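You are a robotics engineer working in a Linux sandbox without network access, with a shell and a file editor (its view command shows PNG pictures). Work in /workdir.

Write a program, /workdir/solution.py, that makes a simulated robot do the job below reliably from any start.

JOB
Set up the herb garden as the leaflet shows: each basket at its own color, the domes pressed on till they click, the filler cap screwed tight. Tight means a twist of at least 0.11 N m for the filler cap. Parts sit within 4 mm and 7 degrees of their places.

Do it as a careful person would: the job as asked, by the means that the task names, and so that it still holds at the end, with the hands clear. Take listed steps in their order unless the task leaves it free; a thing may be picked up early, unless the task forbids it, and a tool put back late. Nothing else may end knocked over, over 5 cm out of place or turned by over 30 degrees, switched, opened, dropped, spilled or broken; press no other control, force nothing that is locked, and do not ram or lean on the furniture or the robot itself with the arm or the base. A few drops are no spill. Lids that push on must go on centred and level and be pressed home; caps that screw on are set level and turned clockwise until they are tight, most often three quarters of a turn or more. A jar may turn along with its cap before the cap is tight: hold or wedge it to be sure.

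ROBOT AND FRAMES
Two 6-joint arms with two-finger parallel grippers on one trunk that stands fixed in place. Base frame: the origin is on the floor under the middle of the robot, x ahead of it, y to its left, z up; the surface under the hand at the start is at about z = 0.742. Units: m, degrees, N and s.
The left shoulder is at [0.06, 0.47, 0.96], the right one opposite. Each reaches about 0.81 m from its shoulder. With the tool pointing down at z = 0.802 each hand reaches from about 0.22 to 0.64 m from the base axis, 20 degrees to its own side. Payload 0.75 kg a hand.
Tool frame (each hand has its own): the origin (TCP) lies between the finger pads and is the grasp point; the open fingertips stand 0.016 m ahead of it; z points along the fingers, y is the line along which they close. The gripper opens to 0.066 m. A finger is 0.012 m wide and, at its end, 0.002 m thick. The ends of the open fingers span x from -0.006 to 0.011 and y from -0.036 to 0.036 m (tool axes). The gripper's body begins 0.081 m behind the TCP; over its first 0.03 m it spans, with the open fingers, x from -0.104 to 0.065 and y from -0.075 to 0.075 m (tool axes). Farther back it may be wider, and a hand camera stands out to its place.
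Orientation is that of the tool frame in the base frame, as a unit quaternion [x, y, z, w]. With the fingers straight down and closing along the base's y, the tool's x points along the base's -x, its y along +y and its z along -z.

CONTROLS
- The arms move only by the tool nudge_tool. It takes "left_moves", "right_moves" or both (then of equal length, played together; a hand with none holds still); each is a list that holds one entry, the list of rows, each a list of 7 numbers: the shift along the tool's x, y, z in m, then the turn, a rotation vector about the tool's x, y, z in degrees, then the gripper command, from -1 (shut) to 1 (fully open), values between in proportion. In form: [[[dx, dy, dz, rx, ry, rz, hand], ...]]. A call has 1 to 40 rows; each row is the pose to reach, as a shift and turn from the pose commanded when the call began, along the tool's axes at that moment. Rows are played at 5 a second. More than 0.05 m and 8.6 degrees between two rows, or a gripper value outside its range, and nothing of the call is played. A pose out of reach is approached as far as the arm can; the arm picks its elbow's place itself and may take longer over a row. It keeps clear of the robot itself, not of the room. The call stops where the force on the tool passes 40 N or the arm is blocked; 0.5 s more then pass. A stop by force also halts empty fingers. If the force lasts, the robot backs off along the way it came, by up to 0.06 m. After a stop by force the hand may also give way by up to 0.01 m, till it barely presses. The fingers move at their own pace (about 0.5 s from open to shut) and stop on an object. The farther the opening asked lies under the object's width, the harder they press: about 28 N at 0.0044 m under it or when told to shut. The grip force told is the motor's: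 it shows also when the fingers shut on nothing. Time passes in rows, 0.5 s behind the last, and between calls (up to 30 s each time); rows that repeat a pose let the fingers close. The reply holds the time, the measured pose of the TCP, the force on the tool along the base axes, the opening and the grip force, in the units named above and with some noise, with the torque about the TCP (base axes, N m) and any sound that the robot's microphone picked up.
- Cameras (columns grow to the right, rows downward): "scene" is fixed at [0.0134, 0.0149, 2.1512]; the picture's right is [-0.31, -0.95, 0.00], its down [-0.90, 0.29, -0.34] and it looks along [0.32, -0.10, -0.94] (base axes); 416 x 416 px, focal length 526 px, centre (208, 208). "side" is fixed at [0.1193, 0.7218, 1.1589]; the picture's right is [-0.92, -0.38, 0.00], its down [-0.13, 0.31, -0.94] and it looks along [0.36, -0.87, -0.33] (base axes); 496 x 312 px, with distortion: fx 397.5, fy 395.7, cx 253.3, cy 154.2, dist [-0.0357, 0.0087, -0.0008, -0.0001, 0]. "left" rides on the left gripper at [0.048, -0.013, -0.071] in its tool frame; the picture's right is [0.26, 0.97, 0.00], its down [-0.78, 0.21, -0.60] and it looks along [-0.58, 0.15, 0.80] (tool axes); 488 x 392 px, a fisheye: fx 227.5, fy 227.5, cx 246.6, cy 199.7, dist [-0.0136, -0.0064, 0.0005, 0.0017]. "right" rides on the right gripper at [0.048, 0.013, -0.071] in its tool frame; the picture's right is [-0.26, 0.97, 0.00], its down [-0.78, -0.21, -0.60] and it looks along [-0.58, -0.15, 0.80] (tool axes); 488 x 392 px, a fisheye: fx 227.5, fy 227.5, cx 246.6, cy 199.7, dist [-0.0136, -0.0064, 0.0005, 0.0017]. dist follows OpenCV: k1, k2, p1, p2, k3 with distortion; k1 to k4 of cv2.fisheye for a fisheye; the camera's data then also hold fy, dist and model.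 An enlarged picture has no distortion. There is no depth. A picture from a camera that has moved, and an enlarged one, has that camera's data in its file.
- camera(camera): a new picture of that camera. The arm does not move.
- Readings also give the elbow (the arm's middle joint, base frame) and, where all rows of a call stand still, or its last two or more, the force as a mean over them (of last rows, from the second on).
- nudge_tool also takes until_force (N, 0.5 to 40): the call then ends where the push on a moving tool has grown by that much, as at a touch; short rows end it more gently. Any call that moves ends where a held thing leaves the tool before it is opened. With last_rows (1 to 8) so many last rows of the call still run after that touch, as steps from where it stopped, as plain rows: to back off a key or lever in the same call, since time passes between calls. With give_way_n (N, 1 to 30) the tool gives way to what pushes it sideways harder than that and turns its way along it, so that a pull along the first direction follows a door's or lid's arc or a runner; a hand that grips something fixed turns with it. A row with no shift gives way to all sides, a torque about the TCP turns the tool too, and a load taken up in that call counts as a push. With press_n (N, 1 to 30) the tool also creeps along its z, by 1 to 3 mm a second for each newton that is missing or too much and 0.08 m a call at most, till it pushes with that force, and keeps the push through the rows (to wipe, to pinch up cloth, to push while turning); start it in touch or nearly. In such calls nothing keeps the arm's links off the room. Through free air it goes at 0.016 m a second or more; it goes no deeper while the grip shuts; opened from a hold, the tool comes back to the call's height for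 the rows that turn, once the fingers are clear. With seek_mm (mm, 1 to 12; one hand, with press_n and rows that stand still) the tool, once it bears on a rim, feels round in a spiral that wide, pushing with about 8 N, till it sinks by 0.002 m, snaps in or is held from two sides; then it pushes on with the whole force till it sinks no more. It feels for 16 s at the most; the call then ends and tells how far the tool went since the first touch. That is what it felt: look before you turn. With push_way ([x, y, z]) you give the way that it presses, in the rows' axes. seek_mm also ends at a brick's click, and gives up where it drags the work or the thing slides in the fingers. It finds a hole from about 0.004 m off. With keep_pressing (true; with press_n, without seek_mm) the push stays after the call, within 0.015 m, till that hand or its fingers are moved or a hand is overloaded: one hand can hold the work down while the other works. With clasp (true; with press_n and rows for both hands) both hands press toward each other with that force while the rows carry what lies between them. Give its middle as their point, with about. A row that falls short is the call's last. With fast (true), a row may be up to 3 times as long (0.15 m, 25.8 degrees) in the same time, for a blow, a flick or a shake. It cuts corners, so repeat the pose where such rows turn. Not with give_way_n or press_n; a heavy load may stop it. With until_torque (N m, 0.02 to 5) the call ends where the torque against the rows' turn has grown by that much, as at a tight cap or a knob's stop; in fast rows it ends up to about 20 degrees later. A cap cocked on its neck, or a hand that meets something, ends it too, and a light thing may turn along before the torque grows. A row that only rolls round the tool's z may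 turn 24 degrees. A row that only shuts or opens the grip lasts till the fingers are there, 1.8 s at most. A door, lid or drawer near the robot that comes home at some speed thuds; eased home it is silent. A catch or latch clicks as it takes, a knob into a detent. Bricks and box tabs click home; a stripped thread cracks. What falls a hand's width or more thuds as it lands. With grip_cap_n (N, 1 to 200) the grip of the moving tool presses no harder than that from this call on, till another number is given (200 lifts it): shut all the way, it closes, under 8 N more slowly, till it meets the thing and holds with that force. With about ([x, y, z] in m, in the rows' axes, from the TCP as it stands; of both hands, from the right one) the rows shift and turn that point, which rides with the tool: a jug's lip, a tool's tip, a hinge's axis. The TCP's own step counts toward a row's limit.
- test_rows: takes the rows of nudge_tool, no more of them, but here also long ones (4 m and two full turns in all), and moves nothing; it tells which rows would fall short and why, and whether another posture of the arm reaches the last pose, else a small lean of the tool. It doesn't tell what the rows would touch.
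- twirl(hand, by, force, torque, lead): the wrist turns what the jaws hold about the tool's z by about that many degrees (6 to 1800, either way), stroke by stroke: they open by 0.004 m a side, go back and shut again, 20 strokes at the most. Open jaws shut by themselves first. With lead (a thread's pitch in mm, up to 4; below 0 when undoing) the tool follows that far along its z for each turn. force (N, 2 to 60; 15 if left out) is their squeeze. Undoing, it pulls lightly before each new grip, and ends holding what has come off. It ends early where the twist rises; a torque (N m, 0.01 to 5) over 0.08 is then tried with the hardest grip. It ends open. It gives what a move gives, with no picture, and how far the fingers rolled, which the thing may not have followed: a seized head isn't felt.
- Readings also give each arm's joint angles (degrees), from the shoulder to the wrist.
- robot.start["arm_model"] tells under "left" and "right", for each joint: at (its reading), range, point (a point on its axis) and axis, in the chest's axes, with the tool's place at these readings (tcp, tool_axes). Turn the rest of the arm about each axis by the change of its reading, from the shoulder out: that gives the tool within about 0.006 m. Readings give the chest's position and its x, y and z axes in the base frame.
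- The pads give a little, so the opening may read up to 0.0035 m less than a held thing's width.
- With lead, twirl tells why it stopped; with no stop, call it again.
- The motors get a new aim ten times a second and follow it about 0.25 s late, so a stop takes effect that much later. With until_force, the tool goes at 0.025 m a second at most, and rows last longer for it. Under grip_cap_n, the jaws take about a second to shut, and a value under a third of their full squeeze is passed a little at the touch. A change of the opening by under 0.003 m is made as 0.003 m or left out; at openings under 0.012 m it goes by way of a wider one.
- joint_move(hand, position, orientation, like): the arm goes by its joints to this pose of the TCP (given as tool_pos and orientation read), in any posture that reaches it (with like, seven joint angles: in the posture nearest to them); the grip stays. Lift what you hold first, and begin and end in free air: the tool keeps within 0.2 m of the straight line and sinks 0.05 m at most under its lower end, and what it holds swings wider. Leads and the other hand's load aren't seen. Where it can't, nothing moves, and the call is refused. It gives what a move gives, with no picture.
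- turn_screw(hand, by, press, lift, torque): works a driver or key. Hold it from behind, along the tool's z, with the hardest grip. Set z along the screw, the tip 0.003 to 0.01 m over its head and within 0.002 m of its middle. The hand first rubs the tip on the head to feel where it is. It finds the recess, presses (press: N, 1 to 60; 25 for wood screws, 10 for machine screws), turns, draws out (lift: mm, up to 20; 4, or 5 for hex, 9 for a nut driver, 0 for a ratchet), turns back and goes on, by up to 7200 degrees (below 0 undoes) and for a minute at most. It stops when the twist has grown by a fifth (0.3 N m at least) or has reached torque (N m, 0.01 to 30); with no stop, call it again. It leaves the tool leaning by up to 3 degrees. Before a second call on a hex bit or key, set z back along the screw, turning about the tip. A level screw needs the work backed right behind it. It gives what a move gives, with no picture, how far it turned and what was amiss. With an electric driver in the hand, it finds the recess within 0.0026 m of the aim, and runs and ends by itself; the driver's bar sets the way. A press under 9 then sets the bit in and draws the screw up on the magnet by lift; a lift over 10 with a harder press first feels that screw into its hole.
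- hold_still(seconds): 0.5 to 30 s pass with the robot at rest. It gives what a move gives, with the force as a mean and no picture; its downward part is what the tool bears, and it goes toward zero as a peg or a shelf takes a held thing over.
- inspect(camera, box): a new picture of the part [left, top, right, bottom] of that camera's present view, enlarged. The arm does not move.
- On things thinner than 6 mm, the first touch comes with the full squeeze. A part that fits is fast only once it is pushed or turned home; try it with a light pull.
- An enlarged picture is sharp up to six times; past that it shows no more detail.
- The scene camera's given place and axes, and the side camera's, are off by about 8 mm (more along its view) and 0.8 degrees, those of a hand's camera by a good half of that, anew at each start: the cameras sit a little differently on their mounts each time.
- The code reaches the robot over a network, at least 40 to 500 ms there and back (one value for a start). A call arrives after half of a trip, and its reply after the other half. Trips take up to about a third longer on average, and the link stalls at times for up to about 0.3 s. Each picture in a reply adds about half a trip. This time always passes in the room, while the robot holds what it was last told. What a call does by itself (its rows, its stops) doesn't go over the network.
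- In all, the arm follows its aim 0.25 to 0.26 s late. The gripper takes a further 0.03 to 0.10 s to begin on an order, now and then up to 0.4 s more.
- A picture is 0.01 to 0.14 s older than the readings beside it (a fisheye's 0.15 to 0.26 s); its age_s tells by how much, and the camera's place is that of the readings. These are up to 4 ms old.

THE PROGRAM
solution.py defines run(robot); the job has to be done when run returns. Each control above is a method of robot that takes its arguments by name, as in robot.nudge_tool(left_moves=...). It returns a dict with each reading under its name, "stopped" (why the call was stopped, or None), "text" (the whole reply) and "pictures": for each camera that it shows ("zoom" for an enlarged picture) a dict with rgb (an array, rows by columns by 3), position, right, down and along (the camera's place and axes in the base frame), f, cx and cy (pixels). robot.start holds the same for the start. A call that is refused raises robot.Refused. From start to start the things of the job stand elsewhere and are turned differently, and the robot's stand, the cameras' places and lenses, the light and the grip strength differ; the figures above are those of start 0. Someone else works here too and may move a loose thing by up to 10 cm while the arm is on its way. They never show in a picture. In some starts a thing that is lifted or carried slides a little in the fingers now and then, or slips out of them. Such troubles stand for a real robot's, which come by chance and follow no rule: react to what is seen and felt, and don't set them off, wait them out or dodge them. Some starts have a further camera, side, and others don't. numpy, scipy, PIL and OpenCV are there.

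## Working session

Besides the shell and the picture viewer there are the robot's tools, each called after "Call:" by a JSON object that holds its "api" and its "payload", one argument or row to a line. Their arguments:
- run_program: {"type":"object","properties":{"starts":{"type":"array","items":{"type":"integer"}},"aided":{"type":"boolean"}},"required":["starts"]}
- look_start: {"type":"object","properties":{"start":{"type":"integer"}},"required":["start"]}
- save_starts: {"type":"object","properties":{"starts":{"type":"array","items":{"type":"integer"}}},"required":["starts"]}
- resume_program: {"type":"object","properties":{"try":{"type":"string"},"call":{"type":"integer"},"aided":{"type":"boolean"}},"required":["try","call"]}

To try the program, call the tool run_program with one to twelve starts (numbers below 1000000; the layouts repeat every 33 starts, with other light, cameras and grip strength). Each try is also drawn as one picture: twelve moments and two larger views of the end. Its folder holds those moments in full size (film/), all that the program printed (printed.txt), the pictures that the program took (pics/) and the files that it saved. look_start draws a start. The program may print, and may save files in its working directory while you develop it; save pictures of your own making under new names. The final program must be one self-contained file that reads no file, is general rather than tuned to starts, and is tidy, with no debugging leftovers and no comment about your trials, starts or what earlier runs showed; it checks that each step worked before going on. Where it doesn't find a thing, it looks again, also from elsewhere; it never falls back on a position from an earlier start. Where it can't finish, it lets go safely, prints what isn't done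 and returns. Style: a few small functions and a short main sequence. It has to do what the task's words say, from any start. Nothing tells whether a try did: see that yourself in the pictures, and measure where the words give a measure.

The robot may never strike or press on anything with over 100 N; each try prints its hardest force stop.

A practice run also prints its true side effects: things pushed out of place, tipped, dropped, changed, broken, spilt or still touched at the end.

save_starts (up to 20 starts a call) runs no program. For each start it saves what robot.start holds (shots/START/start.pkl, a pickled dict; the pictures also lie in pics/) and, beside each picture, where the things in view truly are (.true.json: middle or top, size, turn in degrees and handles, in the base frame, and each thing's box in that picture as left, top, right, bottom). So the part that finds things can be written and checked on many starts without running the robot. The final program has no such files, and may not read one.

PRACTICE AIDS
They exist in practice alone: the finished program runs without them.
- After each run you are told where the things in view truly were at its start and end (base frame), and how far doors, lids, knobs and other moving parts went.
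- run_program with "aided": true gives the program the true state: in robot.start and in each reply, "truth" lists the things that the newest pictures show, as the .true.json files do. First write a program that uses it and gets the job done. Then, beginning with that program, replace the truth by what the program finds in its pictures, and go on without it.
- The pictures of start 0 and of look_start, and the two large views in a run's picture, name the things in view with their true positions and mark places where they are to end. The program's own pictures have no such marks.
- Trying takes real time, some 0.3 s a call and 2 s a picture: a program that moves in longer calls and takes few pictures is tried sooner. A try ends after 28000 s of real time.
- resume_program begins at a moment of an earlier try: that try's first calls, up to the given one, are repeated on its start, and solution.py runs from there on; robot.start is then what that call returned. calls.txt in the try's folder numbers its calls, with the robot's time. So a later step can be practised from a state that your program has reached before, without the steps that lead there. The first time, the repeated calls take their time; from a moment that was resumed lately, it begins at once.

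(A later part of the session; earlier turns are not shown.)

Call:
{"api": "run_program", "payload": {
  "starts": [135,136,137,138,139,144,145,146,147,148,151,152]
}}

```text
start 135: the program ran to its end; ended at 1353 s after 829 calls; force stops 0; side effects: none; picture: runs/057_start135/film.png
truly, at the start (base frame, m): herb garden tank middle [0.475, -0.034, 0.771], turned 94.0 degrees; garden pump middle [0.449, -0.25, 0.761], turned -60.0 degrees; herb garden deck middle [0.285, 0.178, 0.754], turned -79.0 degrees; green pod basket middle [0.411, -0.324, 0.763], turned -53.0 degrees; peat sponge middle [0.363, -0.052, 0.766], turned -79.0 degrees; yellow pod basket middle [0.282, -0.027, 0.763], turned 74.0 degrees; peat sponge middle [0.618, -0.062, 0.766], turned 114.0 degrees; blue pod basket middle [0.428, -0.396, 0.763], turned 174.0 degrees; peat sponge middle [0.349, -0.119, 0.766], turned 6.0 degrees; purple pod basket middle [0.377, -0.167, 0.763], turned -86.0 degrees; peat sponge middle [0.329, -0.284, 0.766], turned 7.0 degrees; orange pod basket middle [0.314, -0.216, 0.763], turned -82.0 degrees; peat sponge middle [0.47, -0.447, 0.766], turned -80.0 degrees; lamp post middle [0.356, -0.458, 0.746], turned -84.0 degrees; grow lamp middle [0.665, -0.346, 0.754], turned -56.0 degrees; filler cap middle [0.492, -0.369, 0.747], turned -167.0 degrees
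truly, at the end (base frame, m): herb garden tank middle [0.475, -0.034, 0.771], turned 94.0 degrees; garden pump middle [0.469, -0.104, 0.767], turned -86.0 degrees; herb garden deck middle [0.489, -0.032, 0.814], turned 94.0 degrees; green pod basket middle [0.509, -0.145, 0.798], turned -50.0 degrees; peat sponge middle [0.491, 0.083, 0.804], turned -69.0 degrees; yellow pod basket middle [0.505, -0.087, 0.798], turned 46.0 degrees; peat sponge middle [0.509, -0.145, 0.804], turned -6.0 degrees; blue pod basket middle [0.5, -0.03, 0.798], turned 5.0 degrees; peat sponge middle [0.495, 0.027, 0.804], turned 54.0 degrees; purple pod basket middle [0.495, 0.027, 0.798], turned -131.0 degrees; peat sponge middle [0.501, -0.03, 0.804], turned -47.0 degrees; orange pod basket middle [0.491, 0.084, 0.798], turned -31.0 degrees; peat sponge middle [0.505, -0.087, 0.804], turned -62.0 degrees; lamp post middle [0.422, -0.038, 0.849], turned -86.0 degrees; grow lamp middle [0.469, -0.034, 0.916], turned 94.0 degrees; filler cap middle [0.448, 0.065, 0.818], turned 2.0 degrees
dome: it is not where it was

start 136: the program ran to its end; ended at 1288 s after 709 calls; force stops 0; side effects: none; picture: runs/057_start136/film.png
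truly, at the start (base frame, m): herb garden tank middle [0.465, -0.113, 0.773], turned -95.0 degrees; garden pump middle [0.245, -0.527, 0.763], turned -135.0 degrees; herb garden deck middle [0.32, 0.15, 0.755], turned -92.0 degrees; green pod basket middle [0.381, -0.32, 0.765], turned -117.0 degrees; peat sponge middle [0.306, -0.307, 0.768], turned 56.0 degrees; yellow pod basket middle [0.338, -0.096, 0.765], turned -90.0 degrees; peat sponge middle [0.305, -0.149, 0.768], turned -128.0 degrees; blue pod basket middle [0.284, -0.391, 0.765], turned 109.0 degrees; peat sponge middle [0.595, -0.096, 0.768], turned -30.0 degrees; purple pod basket middle [0.249, -0.208, 0.765], turned -106.0 degrees; peat sponge middle [0.594, -0.247, 0.768], turned 72.0 degrees; orange pod basket middle [0.246, -0.043, 0.765], turned -96.0 degrees; peat sponge middle [0.255, -0.108, 0.768], turned -63.0 degrees; lamp post middle [0.308, -0.466, 0.748], turned -95.0 degrees; grow lamp middle [0.531, -0.403, 0.755], turned -86.0 degrees; filler cap middle [0.402, -0.395, 0.748], turned -76.0 degrees
truly, at the end (base frame, m): herb garden tank middle [0.465, -0.112, 0.773], turned -95.0 degrees; garden pump middle [0.482, -0.043, 0.769], turned 86.0 degrees; herb garden deck middle [0.454, -0.11, 0.815], turned -95.0 degrees; green pod basket middle [0.451, 0.006, 0.8], turned -154.0 degrees; peat sponge middle [0.434, -0.221, 0.806], turned 67.0 degrees; yellow pod basket middle [0.447, -0.051, 0.8], turned -99.0 degrees; peat sponge middle [0.442, -0.108, 0.806], turned -140.0 degrees; blue pod basket middle [0.443, -0.108, 0.8], turned 130.0 degrees; peat sponge middle [0.451, 0.005, 0.806], turned -22.0 degrees; purple pod basket middle [0.439, -0.165, 0.8], turned -96.0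 degrees; peat sponge middle [0.439, -0.165, 0.806], turned 98.0 degrees; orange pod basket middle [0.434, -0.222, 0.8], turned -85.0 degrees; peat sponge middle [0.447, -0.051, 0.806], turned -103.0 degrees; lamp post middle [0.519, -0.116, 0.85], turned 85.0 degrees; grow lamp middle [0.471, -0.111, 0.917], turned -95.0 degrees; filler cap middle [0.479, -0.212, 0.819], turned -66.0 degrees
dome: it is not where it was

start 137: the program ran to its end; ended at 1111 s after 669 calls; force stops 0; side effects: none; picture: runs/057_start137/film.png
truly, at the start (base frame, m): herb garden tank middle [0.426, -0.122, 0.773], turned -92.0 degrees; garden pump middle [0.364, -0.345, 0.763], turned -100.0 degrees; herb garden deck middle [0.285, 0.146, 0.756], turned -96.0 degrees; green pod basket middle [0.227, -0.33, 0.765], turned 122.0 degrees; peat sponge middle [0.536, -0.012, 0.768], turned 74.0 degrees; yellow pod basket middle [0.247, -0.061, 0.765], turned -58.0 degrees; peat sponge middle [0.311, -0.185, 0.768], turned -117.0 degrees; blue pod basket middle [0.248, -0.446, 0.765], turned -86.0 degrees; peat sponge middle [0.309, -0.307, 0.768], turned -175.0 degrees; purple pod basket middle [0.294, -0.242, 0.765], turned -3.0 degrees; peat sponge middle [0.223, -0.26, 0.768], turned 167.0 degrees; orange pod basket middle [0.228, -0.152, 0.765], turned 21.0 degrees; peat sponge middle [0.451, -0.337, 0.768], turned 107.0 degrees; lamp post middle [0.249, -0.514, 0.748], turned -85.0 degrees; grow lamp middle [0.598, -0.447, 0.756], turned -128.0 degrees; filler cap middle [0.405, -0.409, 0.749], turned -150.0 degrees
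truly, at the end (base frame, m): herb garden tank middle [0.426, -0.123, 0.773], turned -92.0 degrees; garden pump middle [0.44, -0.053, 0.769], turned 89.0 degrees; herb garden deck middle [0.414, -0.121, 0.816], turned -91.0 degrees; green pod basket middle [0.404, -0.008, 0.8], turned -47.0 degrees; peat sponge middle [0.405, -0.007, 0.806], turned 58.0 degrees; yellow pod basket middle [0.404, -0.064, 0.8], turned -48.0 degrees; peat sponge middle [0.404, -0.064, 0.806], turned -78.0 degrees; blue pod basket middle [0.403, -0.121, 0.8], turned -60.0 degrees; peat sponge middle [0.4, -0.177, 0.806], turned -176.0 degrees; purple pod basket middle [0.401, -0.178, 0.8], turned 11.0 degrees; peat sponge middle [0.404, -0.12, 0.806], turned -137.0 degrees; orange pod basket middle [0.398, -0.236, 0.8], turned 49.0 degrees; peat sponge middle [0.399, -0.235, 0.806], turned 119.0 degrees; lamp post middle [0.48, -0.125, 0.851], turned 88.0 degrees; grow lamp middle [0.432, -0.123, 0.918], turned -92.0 degrees; filler cap middle [0.445, -0.222, 0.82], turned -138.0 degrees
post: it is not where it was

start 138: the program ran to its end; ended at 1213 s after 684 calls; force stops 1, the hardest at 40 N; side effects: none; picture: runs/057_start138/film.png
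truly, at the start (base frame, m): herb garden tank middle [0.43, -0.127, 0.774], turned -94.0 degrees; garden pump middle [0.23, -0.294, 0.764], turned 71.0 degrees; herb garden deck middle [0.279, 0.166, 0.756], turned -90.0 degrees; green pod basket middle [0.306, -0.277, 0.766], turned -8.0 degrees; peat sponge middle [0.399, -0.311, 0.769], turned 133.0 degrees; yellow pod basket middle [0.319, -0.046, 0.766], turned -88.0 degrees; peat sponge middle [0.576, -0.053, 0.769], turned 175.0 degrees; blue pod basket middle [0.283, -0.395, 0.766], turned -58.0 degrees; peat sponge middle [0.525, -0.187, 0.769], turned -92.0 degrees; purple pod basket middle [0.321, -0.107, 0.766], turned 84.0 degrees; peat sponge middle [0.548, -0.243, 0.769], turned -109.0 degrees; orange pod basket middle [0.229, -0.136, 0.766], turned -143.0 degrees; peat sponge middle [0.439, -0.398, 0.769], turned -177.0 degrees; lamp post middle [0.332, -0.527, 0.749], turned -101.0 degrees; grow lamp middle [0.609, -0.478, 0.756], turned 163.0 degrees; filler cap middle [0.356, -0.377, 0.749], turned 63.0 degrees
truly, at the end (base frame, m): herb garden tank middle [0.427, -0.127, 0.774], turned -94.0 degrees; garden pump middle [0.442, -0.058, 0.77], turned -93.0 degrees; herb garden deck middle [0.416, -0.126, 0.816], turned -94.0 degrees; green pod basket middle [0.411, -0.011, 0.801], turned 67.0 degrees; peat sponge middle [0.4, -0.182, 0.807], turned 96.0 degrees; yellow pod basket middle [0.408, -0.067, 0.801], turned -50.0 degrees; peat sponge middle [0.412, -0.011, 0.807], turned -138.0 degrees; blue pod basket middle [0.405, -0.124, 0.801], turned -34.0 degrees; peat sponge middle [0.408, -0.067, 0.807], turned -83.0 degrees; purple pod basket middle [0.4, -0.181, 0.801], turned 122.0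 degrees; peat sponge middle [0.404, -0.124, 0.807], turned -83.0 degrees; orange pod basket middle [0.396, -0.238, 0.801], turned -102.0 degrees; peat sponge middle [0.396, -0.238, 0.807], turned -165.0 degrees; lamp post middle [0.48, -0.13, 0.851], turned 86.0 degrees; grow lamp middle [0.432, -0.126, 0.918], turned -94.0 degrees; filler cap middle [0.442, -0.227, 0.82], turned 74.0 degrees
filler cap: stopped in row 3 (right hand): the force on the tool passed its limit at 40 N (the readings are from after the stop); the commanded pose is now the measured one

start 139: the program ran to its end; ended at 1352 s after 759 calls; force stops 0; side effects: none; picture: runs/057_start139/film.png
truly, at the start (base frame, m): herb garden tank middle [0.441, -0.017, 0.77], turned -93.0 degrees; garden pump middle [0.56, -0.007, 0.76], turned 132.0 degrees; herb garden deck middle [0.28, 0.246, 0.752], turned -87.0 degrees; green pod basket middle [0.352, -0.26, 0.762], turned 11.0 degrees; peat sponge middle [0.276, -0.269, 0.765], turned 172.0 degrees; yellow pod basket middle [0.3, 0.019, 0.762], turned -117.0 degrees; peat sponge middle [0.356, -0.317, 0.765], turned 90.0 degrees; blue pod basket middle [0.24, -0.195, 0.762], turned 88.0 degrees; peat sponge middle [0.609, 0.072, 0.765], turned -126.0 degrees; purple pod basket middle [0.319, -0.104, 0.762], turned -4.0 degrees; peat sponge middle [0.251, -0.122, 0.765], turned -75.0 degrees; orange pod basket middle [0.244, -0.057, 0.762], turned -88.0 degrees; peat sponge middle [0.245, -0.367, 0.765], turned 30.0 degrees; lamp post middle [0.37, -0.363, 0.745], turned -87.0 degrees; grow lamp middle [0.622, -0.283, 0.753], turned -80.0 degrees; filler cap middle [0.456, -0.286, 0.745], turned -107.0 degrees
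truly, at the end (base frame, m): herb garden tank middle [0.441, -0.017, 0.77], turned -93.0 degrees; garden pump middle [0.456, 0.052, 0.766], turned 88.0 degrees; herb garden deck middle [0.429, -0.017, 0.812], turned -93.0 degrees; green pod basket middle [0.422, 0.096, 0.797], turned -111.0 degrees; peat sponge middle [0.413, -0.076, 0.803], turned -179.0 degrees; yellow pod basket middle [0.42, 0.041, 0.797], turned -96.0 degrees; peat sponge middle [0.412, -0.131, 0.803], turned 119.0 degrees; blue pod basket middle [0.416, -0.018, 0.797], turned -151.0 degrees; peat sponge middle [0.42, 0.041, 0.803], turned -91.0 degrees; purple pod basket middle [0.413, -0.075, 0.797], turned 33.0 degrees; peat sponge middle [0.415, -0.018, 0.803], turned -152.0 degrees; orange pod basket middle [0.412, -0.131, 0.797], turned -59.0 degrees; peat sponge middle [0.422, 0.097, 0.803], turned -91.0 degrees; lamp post middle [0.494, -0.02, 0.847], turned -93.0 degrees; grow lamp middle [0.446, -0.017, 0.914], turned -93.0 degrees; filler cap middle [0.457, -0.118, 0.817], turned -79.0 degrees
blue basket: it is not between the fingers
sponge: it is not where it was

start 144: the program ran to its end; ended at 1145 s after 680 calls; force stops 0; side effects: none; picture: runs/057_start144/film.png
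truly, at the start (base frame, m): herb garden tank middle [0.447, -0.126, 0.779], turned -94.0 degrees; garden pump middle [0.333, -0.06, 0.769], turned -167.0 degrees; herb garden deck middle [0.301, 0.149, 0.762], turned -96.0 degrees; green pod basket middle [0.311, -0.308, 0.771], turned -93.0 degrees; peat sponge middle [0.537, 0.065, 0.774], turned 61.0 degrees; yellow pod basket middle [0.27, -0.07, 0.771], turned -6.0 degrees; peat sponge middle [0.575, -0.022, 0.774], turned -15.0 degrees; blue pod basket middle [0.229, -0.379, 0.771], turned -87.0 degrees; peat sponge middle [0.346, -0.37, 0.774], turned 45.0 degrees; purple pod basket middle [0.288, -0.213, 0.771], turned 133.0 degrees; peat sponge middle [0.609, -0.218, 0.774], turned -61.0 degrees; orange pod basket middle [0.247, -0.136, 0.771], turned 80.0 degrees; peat sponge middle [0.245, -0.278, 0.774], turned -69.0 degrees; lamp post middle [0.315, -0.459, 0.754], turned -86.0 degrees; grow lamp middle [0.556, -0.468, 0.762], turned -95.0 degrees; filler cap middle [0.43, -0.335, 0.755], turned 93.0 degrees
truly, at the end (base frame, m): herb garden tank middle [0.445, -0.127, 0.779], turned -94.0 degrees; garden pump middle [0.461, -0.059, 0.775], turned -94.0 degrees; herb garden deck middle [0.433, -0.125, 0.822], turned -94.0 degrees; green pod basket middle [0.431, -0.011, 0.806], turned -131.0 degrees; peat sponge middle [0.431, -0.011, 0.812], turned 68.0 degrees; yellow pod basket middle [0.426, -0.067, 0.806], turned -8.0 degrees; peat sponge middle [0.426, -0.067, 0.812], turned 31.0 degrees; blue pod basket middle [0.422, -0.124, 0.806], turned -46.0 degrees; peat sponge middle [0.414, -0.237, 0.812], turned 59.0 degrees; purple pod basket middle [0.417, -0.18, 0.806], turned 133.0 degrees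; peat sponge middle [0.421, -0.125, 0.812], turned -15.0 degrees; orange pod basket middle [0.415, -0.237, 0.806], turned 109.0 degrees; peat sponge middle [0.417, -0.181, 0.812], turned -50.0 degrees; lamp post middle [0.498, -0.13, 0.856], turned 86.0 degrees; grow lamp middle [0.45, -0.126, 0.924], turned -94.0 degrees; filler cap middle [0.459, -0.227, 0.826], turned 59.0 degrees

start 145: the program ran to its end; ended at 1477 s after 693 calls; force stops 0; side effects: none; picture: runs/057_start145/film.png
truly, at the start (base frame, m): herb garden tank middle [0.469, -0.151, 0.764], turned -98.0 degrees; garden pump middle [0.344, -0.335, 0.754], turned -39.0 degrees; herb garden deck middle [0.362, 0.138, 0.747], turned -104.0 degrees; green pod basket middle [0.317, -0.42, 0.756], turned -110.0 degrees; peat sponge middle [0.566, -0.216, 0.759], turned -124.0 degrees; yellow pod basket middle [0.267, -0.057, 0.756], turned -151.0 degrees; peat sponge middle [0.475, -0.359, 0.759], turned 79.0 degrees; blue pod basket middle [0.249, -0.393, 0.756], turned -33.0 degrees; peat sponge middle [0.607, -0.053, 0.759], turned 173.0 degrees; purple pod basket middle [0.238, -0.221, 0.756], turned -95.0 degrees; peat sponge middle [0.287, -0.294, 0.759], turned 72.0 degrees; orange pod basket middle [0.309, -0.19, 0.756], turned -177.0 degrees; peat sponge middle [0.555, -0.29, 0.759], turned 37.0 degrees; lamp post middle [0.256, -0.467, 0.739], turned -104.0 degrees; grow lamp middle [0.49, -0.5, 0.747], turned 20.0 degrees; filler cap middle [0.326, -0.254, 0.74], turned -14.0 degrees
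truly, at the end (base frame, m): herb garden tank middle [0.469, -0.151, 0.764], turned -98.0 degrees; garden pump middle [0.49, -0.085, 0.76], turned 81.0 degrees; herb garden deck middle [0.458, -0.149, 0.807], turned -98.0 degrees; green pod basket middle [0.463, -0.035, 0.791], turned 118.0 degrees; peat sponge middle [0.455, -0.09, 0.797], turned -95.0 degrees; yellow pod basket middle [0.454, -0.09, 0.791], turned -153.0 degrees; peat sponge middle [0.431, -0.26, 0.797], turned 87.0 degrees; blue pod basket middle [0.447, -0.147, 0.791], turned -26.0 degrees; peat sponge middle [0.463, -0.035, 0.797], turned -134.0 degrees; purple pod basket middle [0.438, -0.203, 0.791], turned -72.0 degrees; peat sponge middle [0.438, -0.203, 0.797], turned 49.0 degrees; orange pod basket middle [0.43, -0.259, 0.791], turned 177.0 degrees; peat sponge middle [0.447, -0.148, 0.797], turned 74.0 degrees; lamp post middle [0.522, -0.159, 0.841], turned -98.0 degrees; grow lamp middle [0.474, -0.152, 0.908], turned -98.0 degrees; filler cap middle [0.476, -0.252, 0.811], turned -7.0 degrees
dome: it is not where it was

start 146: the program ran to its end; ended at 1514 s after 727 calls; force stops 0; side effects: none; picture: runs/057_start146/film.png
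truly, at the start (base frame, m): herb garden tank middle [0.445, -0.124, 0.779], turned 78.0 degrees; garden pump middle [0.264, -0.569, 0.769], turned 163.0 degrees; herb garden deck middle [0.304, 0.131, 0.761], turned 88.0 degrees; green pod basket middle [0.275, -0.336, 0.771], turned 109.0 degrees; peat sponge middle [0.321, -0.151, 0.774], turned 90.0 degrees; yellow pod basket middle [0.249, -0.082, 0.771], turned 16.0 degrees; peat sponge middle [0.275, -0.196, 0.774], turned -155.0 degrees; blue pod basket middle [0.344, -0.421, 0.771], turned 178.0 degrees; peat sponge middle [0.418, -0.353, 0.774], turned 11.0 degrees; purple pod basket middle [0.211, -0.263, 0.771], turned -101.0 degrees; peat sponge middle [0.213, -0.334, 0.774], turned -123.0 degrees; orange pod basket middle [0.2, -0.15, 0.771], turned -120.0 degrees; peat sponge middle [0.466, -0.345, 0.774], turned -28.0 degrees; lamp post middle [0.288, -0.479, 0.754], turned -93.0 degrees; grow lamp middle [0.56, -0.532, 0.761], turned -122.0 degrees; filler cap middle [0.43, -0.417, 0.754], turned 22.0 degrees
truly, at the end (base frame, m): herb garden tank middle [0.445, -0.124, 0.779], turned 78.0 degrees; garden pump middle [0.419, -0.189, 0.775], turned -101.0 degrees; herb garden deck middle [0.459, -0.126, 0.821], turned 78.0 degrees; green pod basket middle [0.447, -0.24, 0.806], turned 110.0 degrees; peat sponge middle [0.495, -0.018, 0.812], turned -115.0 degrees; yellow pod basket middle [0.46, -0.183, 0.806], turned 17.0 degrees; peat sponge middle [0.482, -0.073, 0.812], turned 146.0 degrees; blue pod basket middle [0.471, -0.129, 0.806], turned -166.0 degrees; peat sponge middle [0.446, -0.24, 0.812], turned 37.0 degrees; purple pod basket middle [0.483, -0.073, 0.806], turned 81.0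 degrees; peat sponge middle [0.471, -0.128, 0.812], turned -76.0 degrees; orange pod basket middle [0.495, -0.017, 0.806], turned 90.0 degrees; peat sponge middle [0.459, -0.183, 0.812], turned 4.0 degrees; lamp post middle [0.393, -0.113, 0.856], turned -102.0 degrees; grow lamp middle [0.44, -0.123, 0.923], turned 78.0 degrees; filler cap middle [0.448, -0.021, 0.825], turned -2.0 degrees
sponge: it does not show in its place

start 147: the program ran to its end; ended at 1393 s after 743 calls; force stops 0; side effects: none; picture: runs/057_start147/film.png
truly, at the start (base frame, m): herb garden tank middle [0.489, 0.073, 0.773], turned -77.0 degrees; garden pump middle [0.472, -0.149, 0.763], turned 99.0 degrees; herb garden deck middle [0.265, 0.295, 0.756], turned -79.0 degrees; green pod basket middle [0.327, -0.168, 0.765], turned -127.0 degrees; peat sponge middle [0.367, 0.096, 0.768], turned -35.0 degrees; yellow pod basket middle [0.367, 0.013, 0.765], turned 177.0 degrees; peat sponge middle [0.529, 0.265, 0.768], turned -66.0 degrees; blue pod basket middle [0.43, -0.232, 0.765], turned -152.0 degrees; peat sponge middle [0.417, -0.093, 0.768], turned 150.0 degrees; purple pod basket middle [0.319, -0.091, 0.765], turned -80.0 degrees; peat sponge middle [0.633, -0.006, 0.768], turned -118.0 degrees; orange pod basket middle [0.298, 0.071, 0.765], turned -108.0 degrees; peat sponge middle [0.489, -0.367, 0.768], turned 167.0 degrees; lamp post middle [0.425, -0.332, 0.748], turned -78.0 degrees; grow lamp middle [0.628, -0.201, 0.756], turned -82.0 degrees; filler cap middle [0.515, -0.214, 0.749], turned 49.0 degrees
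truly, at the end (base frame, m): herb garden tank middle [0.487, 0.072, 0.773], turned -77.0 degrees; garden pump middle [0.482, 0.143, 0.769], turned -75.0 degrees; herb garden deck middle [0.476, 0.069, 0.816], turned -77.0 degrees; green pod basket middle [0.44, 0.177, 0.8], turned 175.0 degrees; peat sponge middle [0.452, 0.121, 0.806], turned -55.0 degrees; yellow pod basket middle [0.452, 0.122, 0.8], turned -161.0 degrees; peat sponge middle [0.441, 0.177, 0.806], turned -109.0 degrees; blue pod basket middle [0.465, 0.066, 0.8], turned 43.0 degrees; peat sponge middle [0.465, 0.067, 0.806], turned 133.0 degrees; purple pod basket middle [0.477, 0.012, 0.8], turned -64.0 degrees; peat sponge middle [0.477, 0.012, 0.806], turned 47.0 degrees; orange pod basket middle [0.49, -0.044, 0.8], turned -129.0 degrees; peat sponge middle [0.489, -0.043, 0.806], turned -4.0 degrees; lamp post middle [0.539, 0.085, 0.85], turned -77.0 degrees; grow lamp middle [0.492, 0.074, 0.917], turned -77.0 degrees; filler cap middle [0.531, -0.021, 0.82], turned -57.0 degrees

start 148: the program ran to its end; ended at 1621 s after 1065 calls; force stops 0; side effects: none; picture: runs/057_start148/film.png
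truly, at the start (base frame, m): herb garden tank middle [0.514, -0.18, 0.769], turned -92.0 degrees; garden pump middle [0.531, -0.385, 0.759], turned 83.0 degrees; herb garden deck middle [0.36, 0.064, 0.751], turned -98.0 degrees; green pod basket middle [0.406, -0.404, 0.761], turned 144.0 degrees; peat sponge middle [0.661, -0.176, 0.764], turned -136.0 degrees; yellow pod basket middle [0.333, -0.149, 0.761], turned 114.0 degrees; peat sponge middle [0.624, -0.244, 0.764], turned 94.0 degrees; blue pod basket middle [0.293, -0.345, 0.761], turned -91.0 degrees; peat sponge middle [0.318, -0.513, 0.764], turned 168.0 degrees; purple pod basket middle [0.354, -0.326, 0.761], turned 175.0 degrees; peat sponge middle [0.4, -0.261, 0.764], turned 15.0 degrees; orange pod basket middle [0.341, -0.228, 0.761], turned -75.0 degrees; peat sponge middle [0.4, -0.198, 0.764], turned -104.0 degrees; lamp post middle [0.387, -0.586, 0.744], turned -93.0 degrees; grow lamp middle [0.635, -0.522, 0.751], turned 8.0 degrees; filler cap middle [0.473, -0.413, 0.744], turned -105.0 degrees
truly, at the end (base frame, m): herb garden tank middle [0.514, -0.18, 0.769], turned -92.0 degrees; garden pump middle [0.528, -0.111, 0.765], turned -92.0 degrees; herb garden deck middle [0.502, -0.178, 0.811], turned -92.0 degrees; green pod basket middle [0.495, -0.063, 0.796], turned -113.0 degrees; peat sponge middle [0.494, -0.062, 0.802], turned -155.0 degrees; yellow pod basket middle [0.493, -0.121, 0.796], turned 53.0 degrees; peat sponge middle [0.491, -0.178, 0.802], turned 107.0 degrees; blue pod basket middle [0.49, -0.177, 0.796], turned -92.0 degrees; peat sponge middle [0.486, -0.292, 0.802], turned -149.0 degrees; purple pod basket middle [0.488, -0.234, 0.796], turned 172.0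 degrees; peat sponge middle [0.488, -0.235, 0.802], turned 42.0 degrees; orange pod basket middle [0.486, -0.292, 0.796], turned -92.0 degrees; peat sponge middle [0.493, -0.122, 0.802], turned -15.0 degrees; lamp post middle [0.567, -0.182, 0.846], turned 88.0 degrees; grow lamp middle [0.519, -0.181, 0.913], turned -92.0 degrees; filler cap middle [0.531, -0.28, 0.815], turned -76.0 degrees
post: it does not go in

start 151: the program ran to its end; ended at 1245 s after 672 calls; force stops 0; side effects: none; picture: runs/057_start151/film.png
truly, at the start (base frame, m): herb garden tank middle [0.477, -0.127, 0.772], turned -83.0 degrees; garden pump middle [0.398, -0.545, 0.762], turned 40.0 degrees; herb garden deck middle [0.281, 0.238, 0.755], turned -98.0 degrees; green pod basket middle [0.272, -0.341, 0.764], turned -114.0 degrees; peat sponge middle [0.396, -0.338, 0.767], turned 172.0 degrees; yellow pod basket middle [0.252, -0.041, 0.764], turned -178.0 degrees; peat sponge middle [0.306, -0.189, 0.767], turned -1.0 degrees; blue pod basket middle [0.253, -0.428, 0.764], turned 136.0 degrees; peat sponge middle [0.321, -0.244, 0.767], turned -37.0 degrees; purple pod basket middle [0.241, -0.222, 0.764], turned -130.0 degrees; peat sponge middle [0.336, -0.068, 0.767], turned -96.0 degrees; orange pod basket middle [0.254, -0.145, 0.764], turned 172.0 degrees; peat sponge middle [0.381, -0.484, 0.767], turned 161.0 degrees; lamp post middle [0.246, -0.515, 0.747], turned -99.0 degrees; grow lamp middle [0.508, -0.465, 0.755], turned -90.0 degrees; filler cap middle [0.375, -0.405, 0.748], turned 83.0 degrees
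truly, at the end (base frame, m): herb garden tank middle [0.476, -0.128, 0.772], turned -83.0 degrees; garden pump middle [0.478, -0.057, 0.768], turned -82.0 degrees; herb garden deck middle [0.465, -0.13, 0.815], turned -83.0 degrees; green pod basket middle [0.439, -0.019, 0.799], turned 102.0 degrees; peat sponge middle [0.461, -0.188, 0.805], turned 175.0 degrees; yellow pod basket middle [0.447, -0.076, 0.799], turned -137.0 degrees; peat sponge middle [0.447, -0.077, 0.805], turned -19.0 degrees; blue pod basket middle [0.454, -0.132, 0.799], turned 148.0 degrees; peat sponge middle [0.454, -0.132, 0.805], turned -40.0 degrees; purple pod basket middle [0.461, -0.188, 0.799], turned -112.0 degrees; peat sponge middle [0.439, -0.018, 0.805], turned -105.0 degrees; orange pod basket middle [0.467, -0.244, 0.799], turned 164.0 degrees; peat sponge middle [0.467, -0.245, 0.805], turned -178.0 degrees; lamp post middle [0.529, -0.121, 0.85], turned -83.0 degrees; grow lamp middle [0.482, -0.127, 0.917], turned -83.0 degrees; filler cap middle [0.511, -0.225, 0.819], turned 92.0 degrees
dome: it is not where it was

start 152: the program ran to its end; ended at 1203 s after 702 calls; force stops 0; side effects: none; picture: runs/057_start152/film.png
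truly, at the start (base frame, m): herb garden tank middle [0.46, 0.03, 0.766], turned -82.0 degrees; garden pump middle [0.455, -0.19, 0.756], turned -64.0 degrees; herb garden deck middle [0.248, 0.217, 0.749], turned -74.0 degrees; green pod basket middle [0.416, -0.307, 0.758], turned -111.0 degrees; peat sponge middle [0.404, -0.195, 0.761], turned -37.0 degrees; yellow pod basket middle [0.267, 0.004, 0.758], turned 19.0 degrees; peat sponge middle [0.547, -0.148, 0.761], turned -107.0 degrees; blue pod basket middle [0.346, -0.193, 0.758], turned -88.0 degrees; peat sponge middle [0.283, -0.21, 0.761], turned 153.0 degrees; purple pod basket middle [0.263, -0.121, 0.758], turned -71.0 degrees; peat sponge middle [0.329, -0.117, 0.761], turned -167.0 degrees; orange pod basket middle [0.342, -0.045, 0.758], turned 179.0 degrees; peat sponge middle [0.59, -0.134, 0.761], turned -83.0 degrees; lamp post middle [0.367, -0.391, 0.741], turned -88.0 degrees; grow lamp middle [0.664, -0.299, 0.749], turned -73.0 degrees; filler cap middle [0.536, -0.261, 0.742], turned -104.0 degrees
truly, at the end (base frame, m): herb garden tank middle [0.456, 0.029, 0.766], turned -81.0 degrees; garden pump middle [0.455, 0.099, 0.762], turned 99.0 degrees; herb garden deck middle [0.444, 0.026, 0.809], turned -81.0 degrees; green pod basket middle [0.413, 0.137, 0.793], turned 107.0 degrees; peat sponge middle [0.441, -0.033, 0.799], turned -57.0 degrees; yellow pod basket middle [0.422, 0.081, 0.793], turned 26.0 degrees; peat sponge middle [0.433, 0.025, 0.799], turned -119.0 degrees; blue pod basket middle [0.432, 0.025, 0.793], turned -28.0 degrees; peat sponge middle [0.452, -0.09, 0.799], turned 130.0 degrees; purple pod basket middle [0.442, -0.033, 0.793], turned -123.0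 degrees; peat sponge middle [0.413, 0.138, 0.799], turned 172.0 degrees; orange pod basket middle [0.452, -0.089, 0.793], turned 169.0 degrees; peat sponge middle [0.421, 0.081, 0.799], turned -41.0 degrees; lamp post middle [0.508, 0.038, 0.844], turned -81.0 degrees; grow lamp middle [0.461, 0.03, 0.911], turned -81.0 degrees; filler cap middle [0.493, -0.067, 0.813], turned 135.0 degrees
filler cap: it is not where it was
```

```bash
cd /workdir && cp -r src src_057; python3 ends.py 57; cat src/n_finish.py; cat sum.sh
```

```text
# ---------------------------------------------------------------- screwing and pressing

PITCH, TIGHT, JOINT_DRAG = 3 * MM, 0.11, 0.075
PRODS = grips((0, 0, 33), 0, tilts=range(-30, 51, 10))


def best_stroke(bench, cap):
    """The arm and the holds on the cap, in clockwise order, of the longest easy stroke."""
    tools, costs = options(bench, cap, cap.T, 0.02)
    best = (0, None, None)
    for a, g, first in np.ndindex(costs.shape):
        order = (first - np.arange(15)) % len(ROUND)
        smooth = np.abs(np.diff(bench.arms[a].aim(tools[g, order]), axis=0)).max(1) < 35 * DEG
        count = np.cumprod((costs[a, g, order] < costs.min() + 5) & np.r_[True, smooth]).sum()
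        count -= 1 - count % 2
        if count > 1:
            merit = (count - 1) / (3 + costs[a, g, order[:count]].mean())
            best = max(best, (merit, bench.arms[a], inv(cap.T) @ tools[g, order[:count]]), key=itemgetter(0))
    if not best[0]:
        raise Trouble('no arm can turn it')
    return best[1:]


def stroke(arm, cap, holds, squeeze):
    """Grips the cap, turns it piece by piece while bearing down, and goes back with open fingers. The stroke ends
    where two pieces running meet the twist of a tight cap; returns for each piece whether it did."""
    arm.grip(0, squeeze)
    firm = []
    for k in range(2, len(holds), 2):
        arm.follow(arm.aim(raised(cap.T @ holds[k - 1:k + 1], -k * PITCH / len(ROUND))), 0.7, push=4)
        firm.append(arm.torque > JOINT_DRAG - TIGHT * arm.tool.T[2, 2])
        if sum(firm[-2:]) == 2:
            break
    arm.grip(arm.width + 2 * SPARE)
    arm.follow(arm.aim(cap.T @ holds[k::-1]), 1, push=0)
    return firm


def screw(bench, cap, seat):
    """Turns the cap, stroke by stroke, till it is down on the deck and withstands the twist."""
    arm, holds = best_stroke(bench, cap)
    reach_for(bench, arm, cap, holds[0], cap.kind.grips[0].width)
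    firm = []
    while len(firm) < 2 * len(ROUND):
        firm += stroke(arm, cap, holds, cap.kind.squeeze if len(firm) < 1.2 * len(ROUND) else 28)
        bench.tank.slide(1.5, 0.7)
        cap.loosen(spread((0.3, 0.3, 1), 0.5))
        if cap not in look(bench, arm, *garden(bench)) or not seat.holds(cap):
            raise Trouble('it does not show on the neck')
        if sum(firm[-2:]) == 2 and cap.local[2, 3] < (DECK_TOP + 2) * MM:
            return arm.rise(0.04)
        arm.line(cap.T @ holds[0], push=0)
    raise Trouble('it does not get tight')


def press(bench, dome, seat):
    """Presses on the dome's top with the shut fingers, harder and harder till it clicks."""
    if bench.link.clicks:
        return
    tools, costs = options(bench, dome, seat.T, 0.02, PRODS)
    a, g, k = cheapest(costs)
    arm, hold = bench.arms[a], inv(dome.T) @ tools[g, k]
    tips = apply(hold, gripper_dots(0))
    hold[:3, 3] += 32 * MM * Z - tips[tips[:, 2] < tips[:, 2].min() + 0.5 * MM].mean(0)
    dome.tried.append(PRODS[g])
    call_up(bench, arm)
    travel(bench, arm, arm.above(dome.T @ hold, 0.02))
    if dome not in look(bench, arm, *garden(bench)):
        raise Trouble('it does not show on the basket')
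    arm.opening, push = 3 * MM, 6
    arm.line(raised(dome.T @ hold, 5 * MM))
    arm.line(dome.T @ hold, push=3)
    arm.line(pose((seat.T - dome.T)[:3, 3]) @ dome.T @ hold, push=push)
    while not bench.link.clicks and arm.push < 31 and push < 50:
        push += min(9, 34 - arm.push)
        arm.line(arm.tool.T, push=push)
    arm.rise(0.02)
    arm.opening = OPEN
    arm.rise(0.02)
    dome.loosen(spread((0.5, 0.5, 2), 2))
    look(bench, arm, *garden(bench))
    if not bench.link.clicks:
        raise Trouble('it did not click')
#!/bin/sh
# sum.sh run : troubles and pictures per part
for d in runs/$(printf %03d $1)_*; do echo "== ${d##*start}"; grep -E "PLACED|TROUBLE|FOUND|TEXT|END" $d/dev.txt | grep -vE "heard: snap" | awk '/PLACED/{p=substr($3,2); printf "%s:%d ", substr($5,1,3), p-q; q=p; next} {$2=""; printf "{%s} ", substr($0,1,75)} END{print ""}'; done
```

View /workdir/v/a.png

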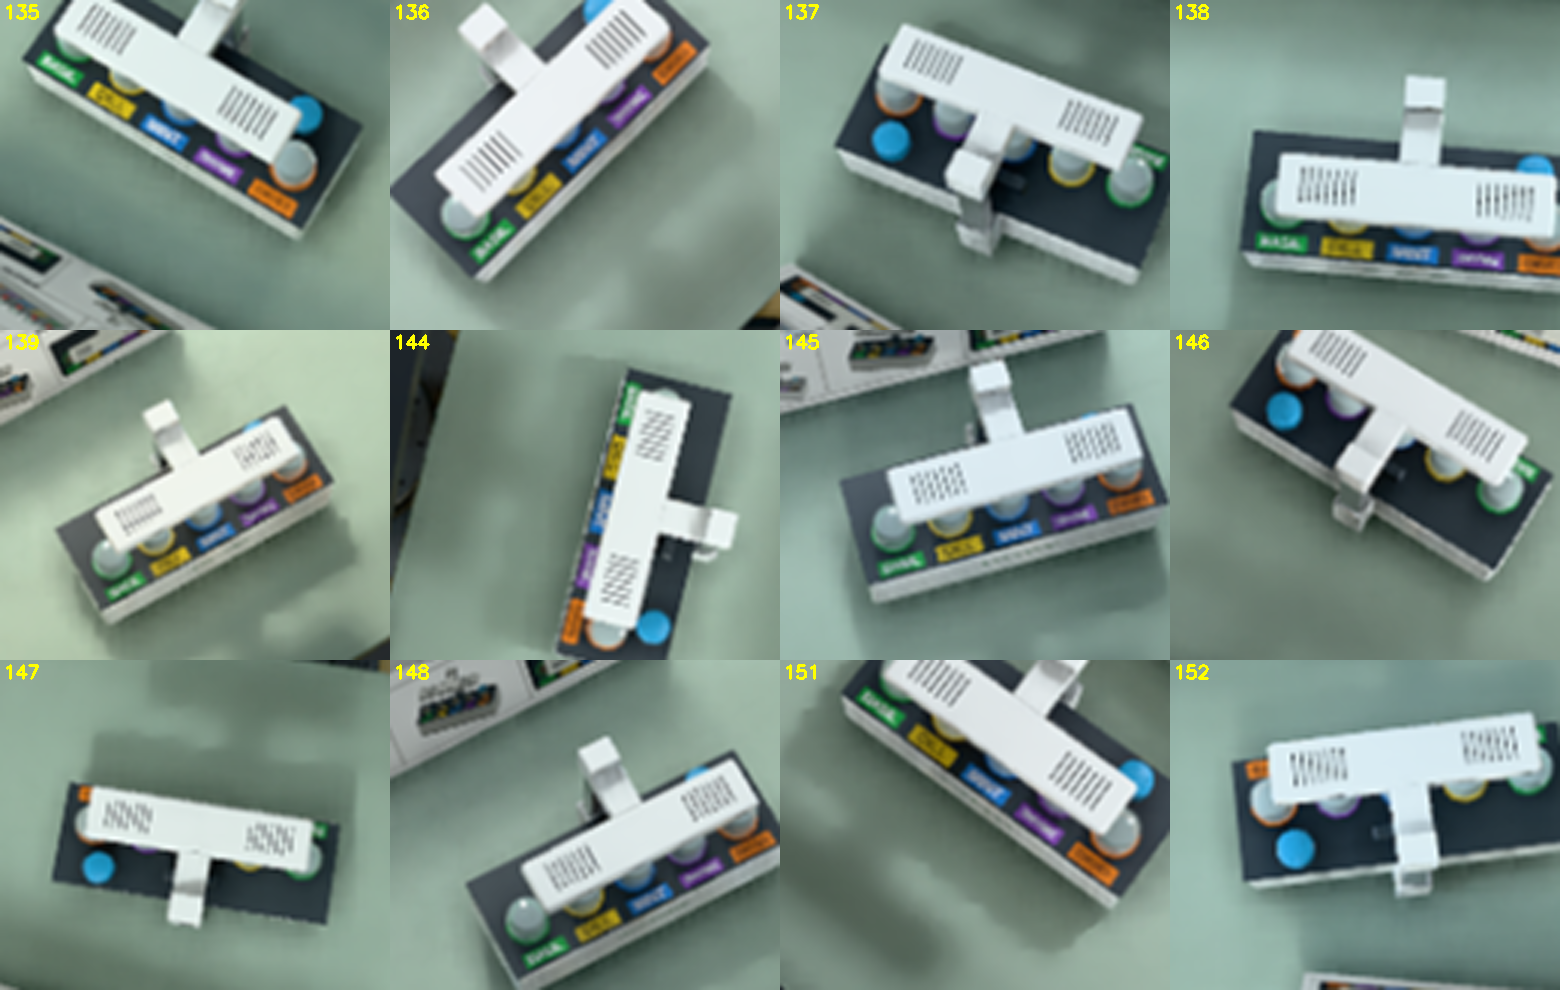

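```bash
cd /workdir && cat src/i_arm.py; grep -c "heard: snap" runs/057_*/dev.txt | sed 's/.*start//' | tr '\n' ' '; grep -n "TROUBLE" runs/057_start138/dev.txt | cut -c1-100
```

```text
# ---------------------------------------------------------------- moving an arm

PLAY, SPAN, FULL_SPAN = spread(0.35, 0.1), 0.588, 0.603
STIFFNESS = np.array([150, 265, 227, 80, 80, 30])
# A joint rests behind its command by so many degrees: in any case, for each N m of weight,
# for the way that it last turned, and for that way and each N m. The spreads of these follow.
LAG = np.radians([(0, 0, 0.17, 0), (-0.16, -0.12, 0.2, 0.085), (0, -0.09, 0.42, 0), (0, -0.5, 0.15, 0),
                  (0, -0.24, 0.2, 0), (0, 0, 0.2, 0)])
LAG_SPREAD = np.radians([(0.03, 0, 0.06, 0), (0.1, 0.02, 0.1, 0.02), (0.1, 0.02, 0.12, 0), (0.05, 0.1, 0.06, 0),
                         (0.05, 0.1, 0.06, 0), (0.05, 0, 0.06, 0)])


class Arm:
    def __init__(self, link, name, belief):
        self.link, self.name, self.side = link, name, 1 if name == 'left' else -1
        self.foot = pose((0.06, 0.47 * self.side, 0.96))
        self.home = pose((0.21, 0.58 * self.side, 1.08), Z * 0.6 * self.side) @ pose(turn=Y * np.pi)
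        self.shoulder = Frame(belief, None, self.foot, spread(1, (0.1, 0.1, 0)))
        self.joints = Joints(belief, self.shoulder)
        self.tool = Frame(belief, self.joints, pose(), PLAY)
        self.command, self.opening, self.squeeze, self.load, self.hold, self.gaze = None, OPEN, 200, None, None, None
        self.read(link.start)
        self.mount = inv(self.foot @ chain(self.joints.read)[6]) @ View(link.start['pictures'][name], None).given
        self.camera = Camera(link, name, belief, self.tool, self.mount, spread((3, 3.5, 7), 0.25))
        self.lag, self.lag_cov = LAG.T.flatten(), np.diag(LAG_SPREAD.T.flatten() ** 2)

    def read(self, reply):
        turn = Rotation.from_quat(reply[self.name + '_orientation']).as_matrix()
        self.note(pose(reply[self.name + '_tool_pos'], turn))
        self.width, self.angles = reply[self.name + '_grip_width'], reply[self.name + '_joint angles']
        self.push, self.torque = reply[self.name + '_wrist_force'][2], -turn[:, 2] @ reply[self.name + '_torque']

    def note(self, T):
        """Takes in the tool's pose as the motors tell it."""
        q = joints_for(inv(self.foot) @ T)
        keep = np.exp(-np.linalg.norm(q - self.joints.read) ** 2 / 0.5)
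        self.tool.put(self.joints, moved(pose(), keep * twist(self.tool.local)), PLAY, keep)
        self.joints.read = q
        self.joints.shift(0)

    @property
    def holding(self):
        return self.load is not None and self.width > 6 * MM

    def holds(self):
        """The grip as it is now, which is preferred, and as it was meant."""
        return [Grip(inv(self.load.local), self.hold.width, -10), self.hold]

    def shoot(self):
        view = self.camera.shoot()
        self.note(view.given @ inv(self.mount))
        self.camera.fingers = finger_shape(round(self.width / MM))
        return view

    def aim(self, T):
        """The joint readings at which the tool truly is at the pose T."""
        return joints_for(inv(self.shoulder.T @ self.joints.origin) @ T @ inv(self.tool.local)) - self.joints.zero

    def reached(self, q):
        return self.shoulder.T @ self.joints.origin @ chain(q + self.joints.zero)[6] @ self.tool.local

    def lifted(self, T, height, span):
        """The pose T lifted, and drawn in till the wrist is within the span from the shoulder."""
        wrist = apply(raised(T, height), -HAND * Z) - self.shoulder.T[:3, 3] - self.joints.origin[:3, 3]
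        excess = np.hypot(*wrist[:2]) - np.sqrt(max(span ** 2 - wrist[2] ** 2, 0.01))
        return pose(np.r_[-unit(wrist[:2]) * max(excess, 0), height]) @ T

    def ascent(self, T, height, span=SPAN, plumb=0):
        """Joint readings along the way up from the pose T, as far as the arm can go. An outstretched arm draws in,
        but not before the height plumb."""
        poses = [self.lifted(T, h, np.clip(FULL_SPAN - (h - plumb) / 3, SPAN, FULL_SPAN))
                 for h in np.linspace(0, height, int(height / 0.015) + 2)]
        path = self.aim(np.array(poses + [self.lifted(T, height, span)] * (span < SPAN)))
        if not within_limits(path[0]):
            raise Trouble('it is out of reach')
        return path[np.logical_and.accumulate(within_limits(path))]

    def above(self, T, height):
        return self.reached(self.ascent(T, height)[-1])

    def reset(self):
        """Makes the commanded pose known, which all rows are reckoned from."""
        T = self.foot @ chain(self.ascent(self.tool.T, 0.015)[-1])[6]
        self.read(self.link.call('joint_move', hand=self.name, position=T[:3, 3].tolist(), like=list(self.angles),
                                 orientation=Rotation.from_matrix(T[:3, :3]).as_quat().tolist()))
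        self.command = joints_for(inv(self.foot) @ T)

    def play(self, commands):
        """Sends joint commands as rows."""
        self.gaze = None
        for first in range(0, len(commands), 40):
            start, batch = inv(chain(self.command)[6]), commands[first:first + 40]
            rows = [[*twist(start @ chain(q)[6]) / (1, 1, 1, DEG, DEG, DEG), 2 * self.opening / OPEN - 1] for q in batch]
            reply = self.link.call('nudge_tool', grip_cap_n=self.squeeze, **{self.name + '_moves': [np.array(rows).tolist()]})
            self.read(reply)
            self.command = self.joints.read if reply['stopped'] else batch[-1]
            if reply['stopped']:
                raise Trouble(reply['stopped'])

    def follow(self, path, pace, push=None):
        """Moves along joint readings, leading each joint by its lag. A move that may touch something
        is given a push: the force in N with which it bears down."""
        if not within_limits(path).all():
            raise Trouble('it is out of reach')
        commands, last = [self.command], self.joints.read
        lift = (self.load.kind.weight if self.load else 0) - (push or 0)
        for q in path:
            frames, way = chain(q), np.tanh((q - last) * len(path) / (0.05 * DEG))
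            load = weight(frames)
            terms = np.hstack([np.diag(term) for term in (np.ones(6), load, way, way * np.abs(load))])
            lead = terms @ self.lag + lift * jacobian(frames)[2] / STIFFNESS
            commands += [last + lead, q + lead]
            last = q
        self.play(timed(np.array(commands), pace))
        if push is None:
            if np.linalg.norm((self.tool.T - self.reached(last))[:3, 3]) > 0.015 or self.push > 10:
                raise Trouble('something is in the way')
            self.learn(terms, np.abs(way) > 0.7, last - self.joints.read, np.linalg.norm(last - commands[0]))

    def learn(self, terms, driven, miss, stride):
        """Improves the lags from where a move through free air has ended."""
        back = np.linalg.pinv(jacobian(chain(self.joints.read)), 0.01)
        scatter = back @ spread((0.6, 0.6, 1), 0.12) @ back.T + (0.06 * DEG) ** 2 * np.eye(6)
        self.lag_cov[:6, :6] += min(0.05 + stride, 0.6) * scatter
        H = terms[driven]
        gain = self.lag_cov @ H.T @ np.linalg.inv(H @ self.lag_cov @ H.T + scatter[driven][:, driven])
        self.lag += gain @ np.clip(miss[driven], -DEG, DEG)
        self.lag_cov -= gain @ H @ self.lag_cov

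    def line(self, goal, push=None):
        step = twist(inv(self.tool.T) @ goal)
        count = int(max(np.linalg.norm(step[:3]) / 0.012, np.linalg.norm(step[3:]) / 0.1)) + 1
        self.follow(self.aim(np.array([moved(self.tool.T, step * (k + 1) / count) for k in range(count)])), 0.5, push)

    def rise(self, height, plumb=0):
        path = self.ascent(self.tool.T, plumb + height, plumb=plumb)
        self.follow(path[len(path) > 1:], 0.5, push=0)

    def grip(self, opening, squeeze=200):
        self.opening, self.squeeze = min(opening, OPEN), squeeze
        self.play([self.command] * 3)


def timed(path, pace):
    """Rows along a path of joint commands that start and end gently and keep to the limits of a row."""
    poses = [chain(q)[6] for q in path]
    steps = np.array([twist(inv(a) @ b) for a, b in zip(poses, poses[1:])])
    lengths = np.max([np.linalg.norm(steps[:, :3], axis=1) / 0.042, np.linalg.norm(steps[:, 3:], axis=1) / (8 * DEG),
                      np.abs(np.diff(path, axis=0)).max(1) / (12 * DEG)], 0)
    count = int(lengths.sum() / pace) + 3
    speeds = np.minimum(np.minimum(np.arange(count) + 1, count - np.arange(count)) / 3, 1)
    marks = np.r_[np.cumsum(speeds) / speeds.sum(), 1] * lengths.sum()
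    return np.column_stack([np.interp(marks, np.r_[0, np.cumsum(lengths)], joint) for joint in path.T])
135/dev.txt:5 136/dev.txt:5 137/dev.txt:5 138/dev.txt:5 139/dev.txt:5 144/dev.txt:5 145/dev.txt:5 146/dev.txt:5 147/dev.txt:5 148/dev.txt:5 151/dev.txt:5 152/dev.txt:5 299: 153  308 p56 TROUBLE stopped in row 3 (right hand): the force on the tool passed its limit at 4
```

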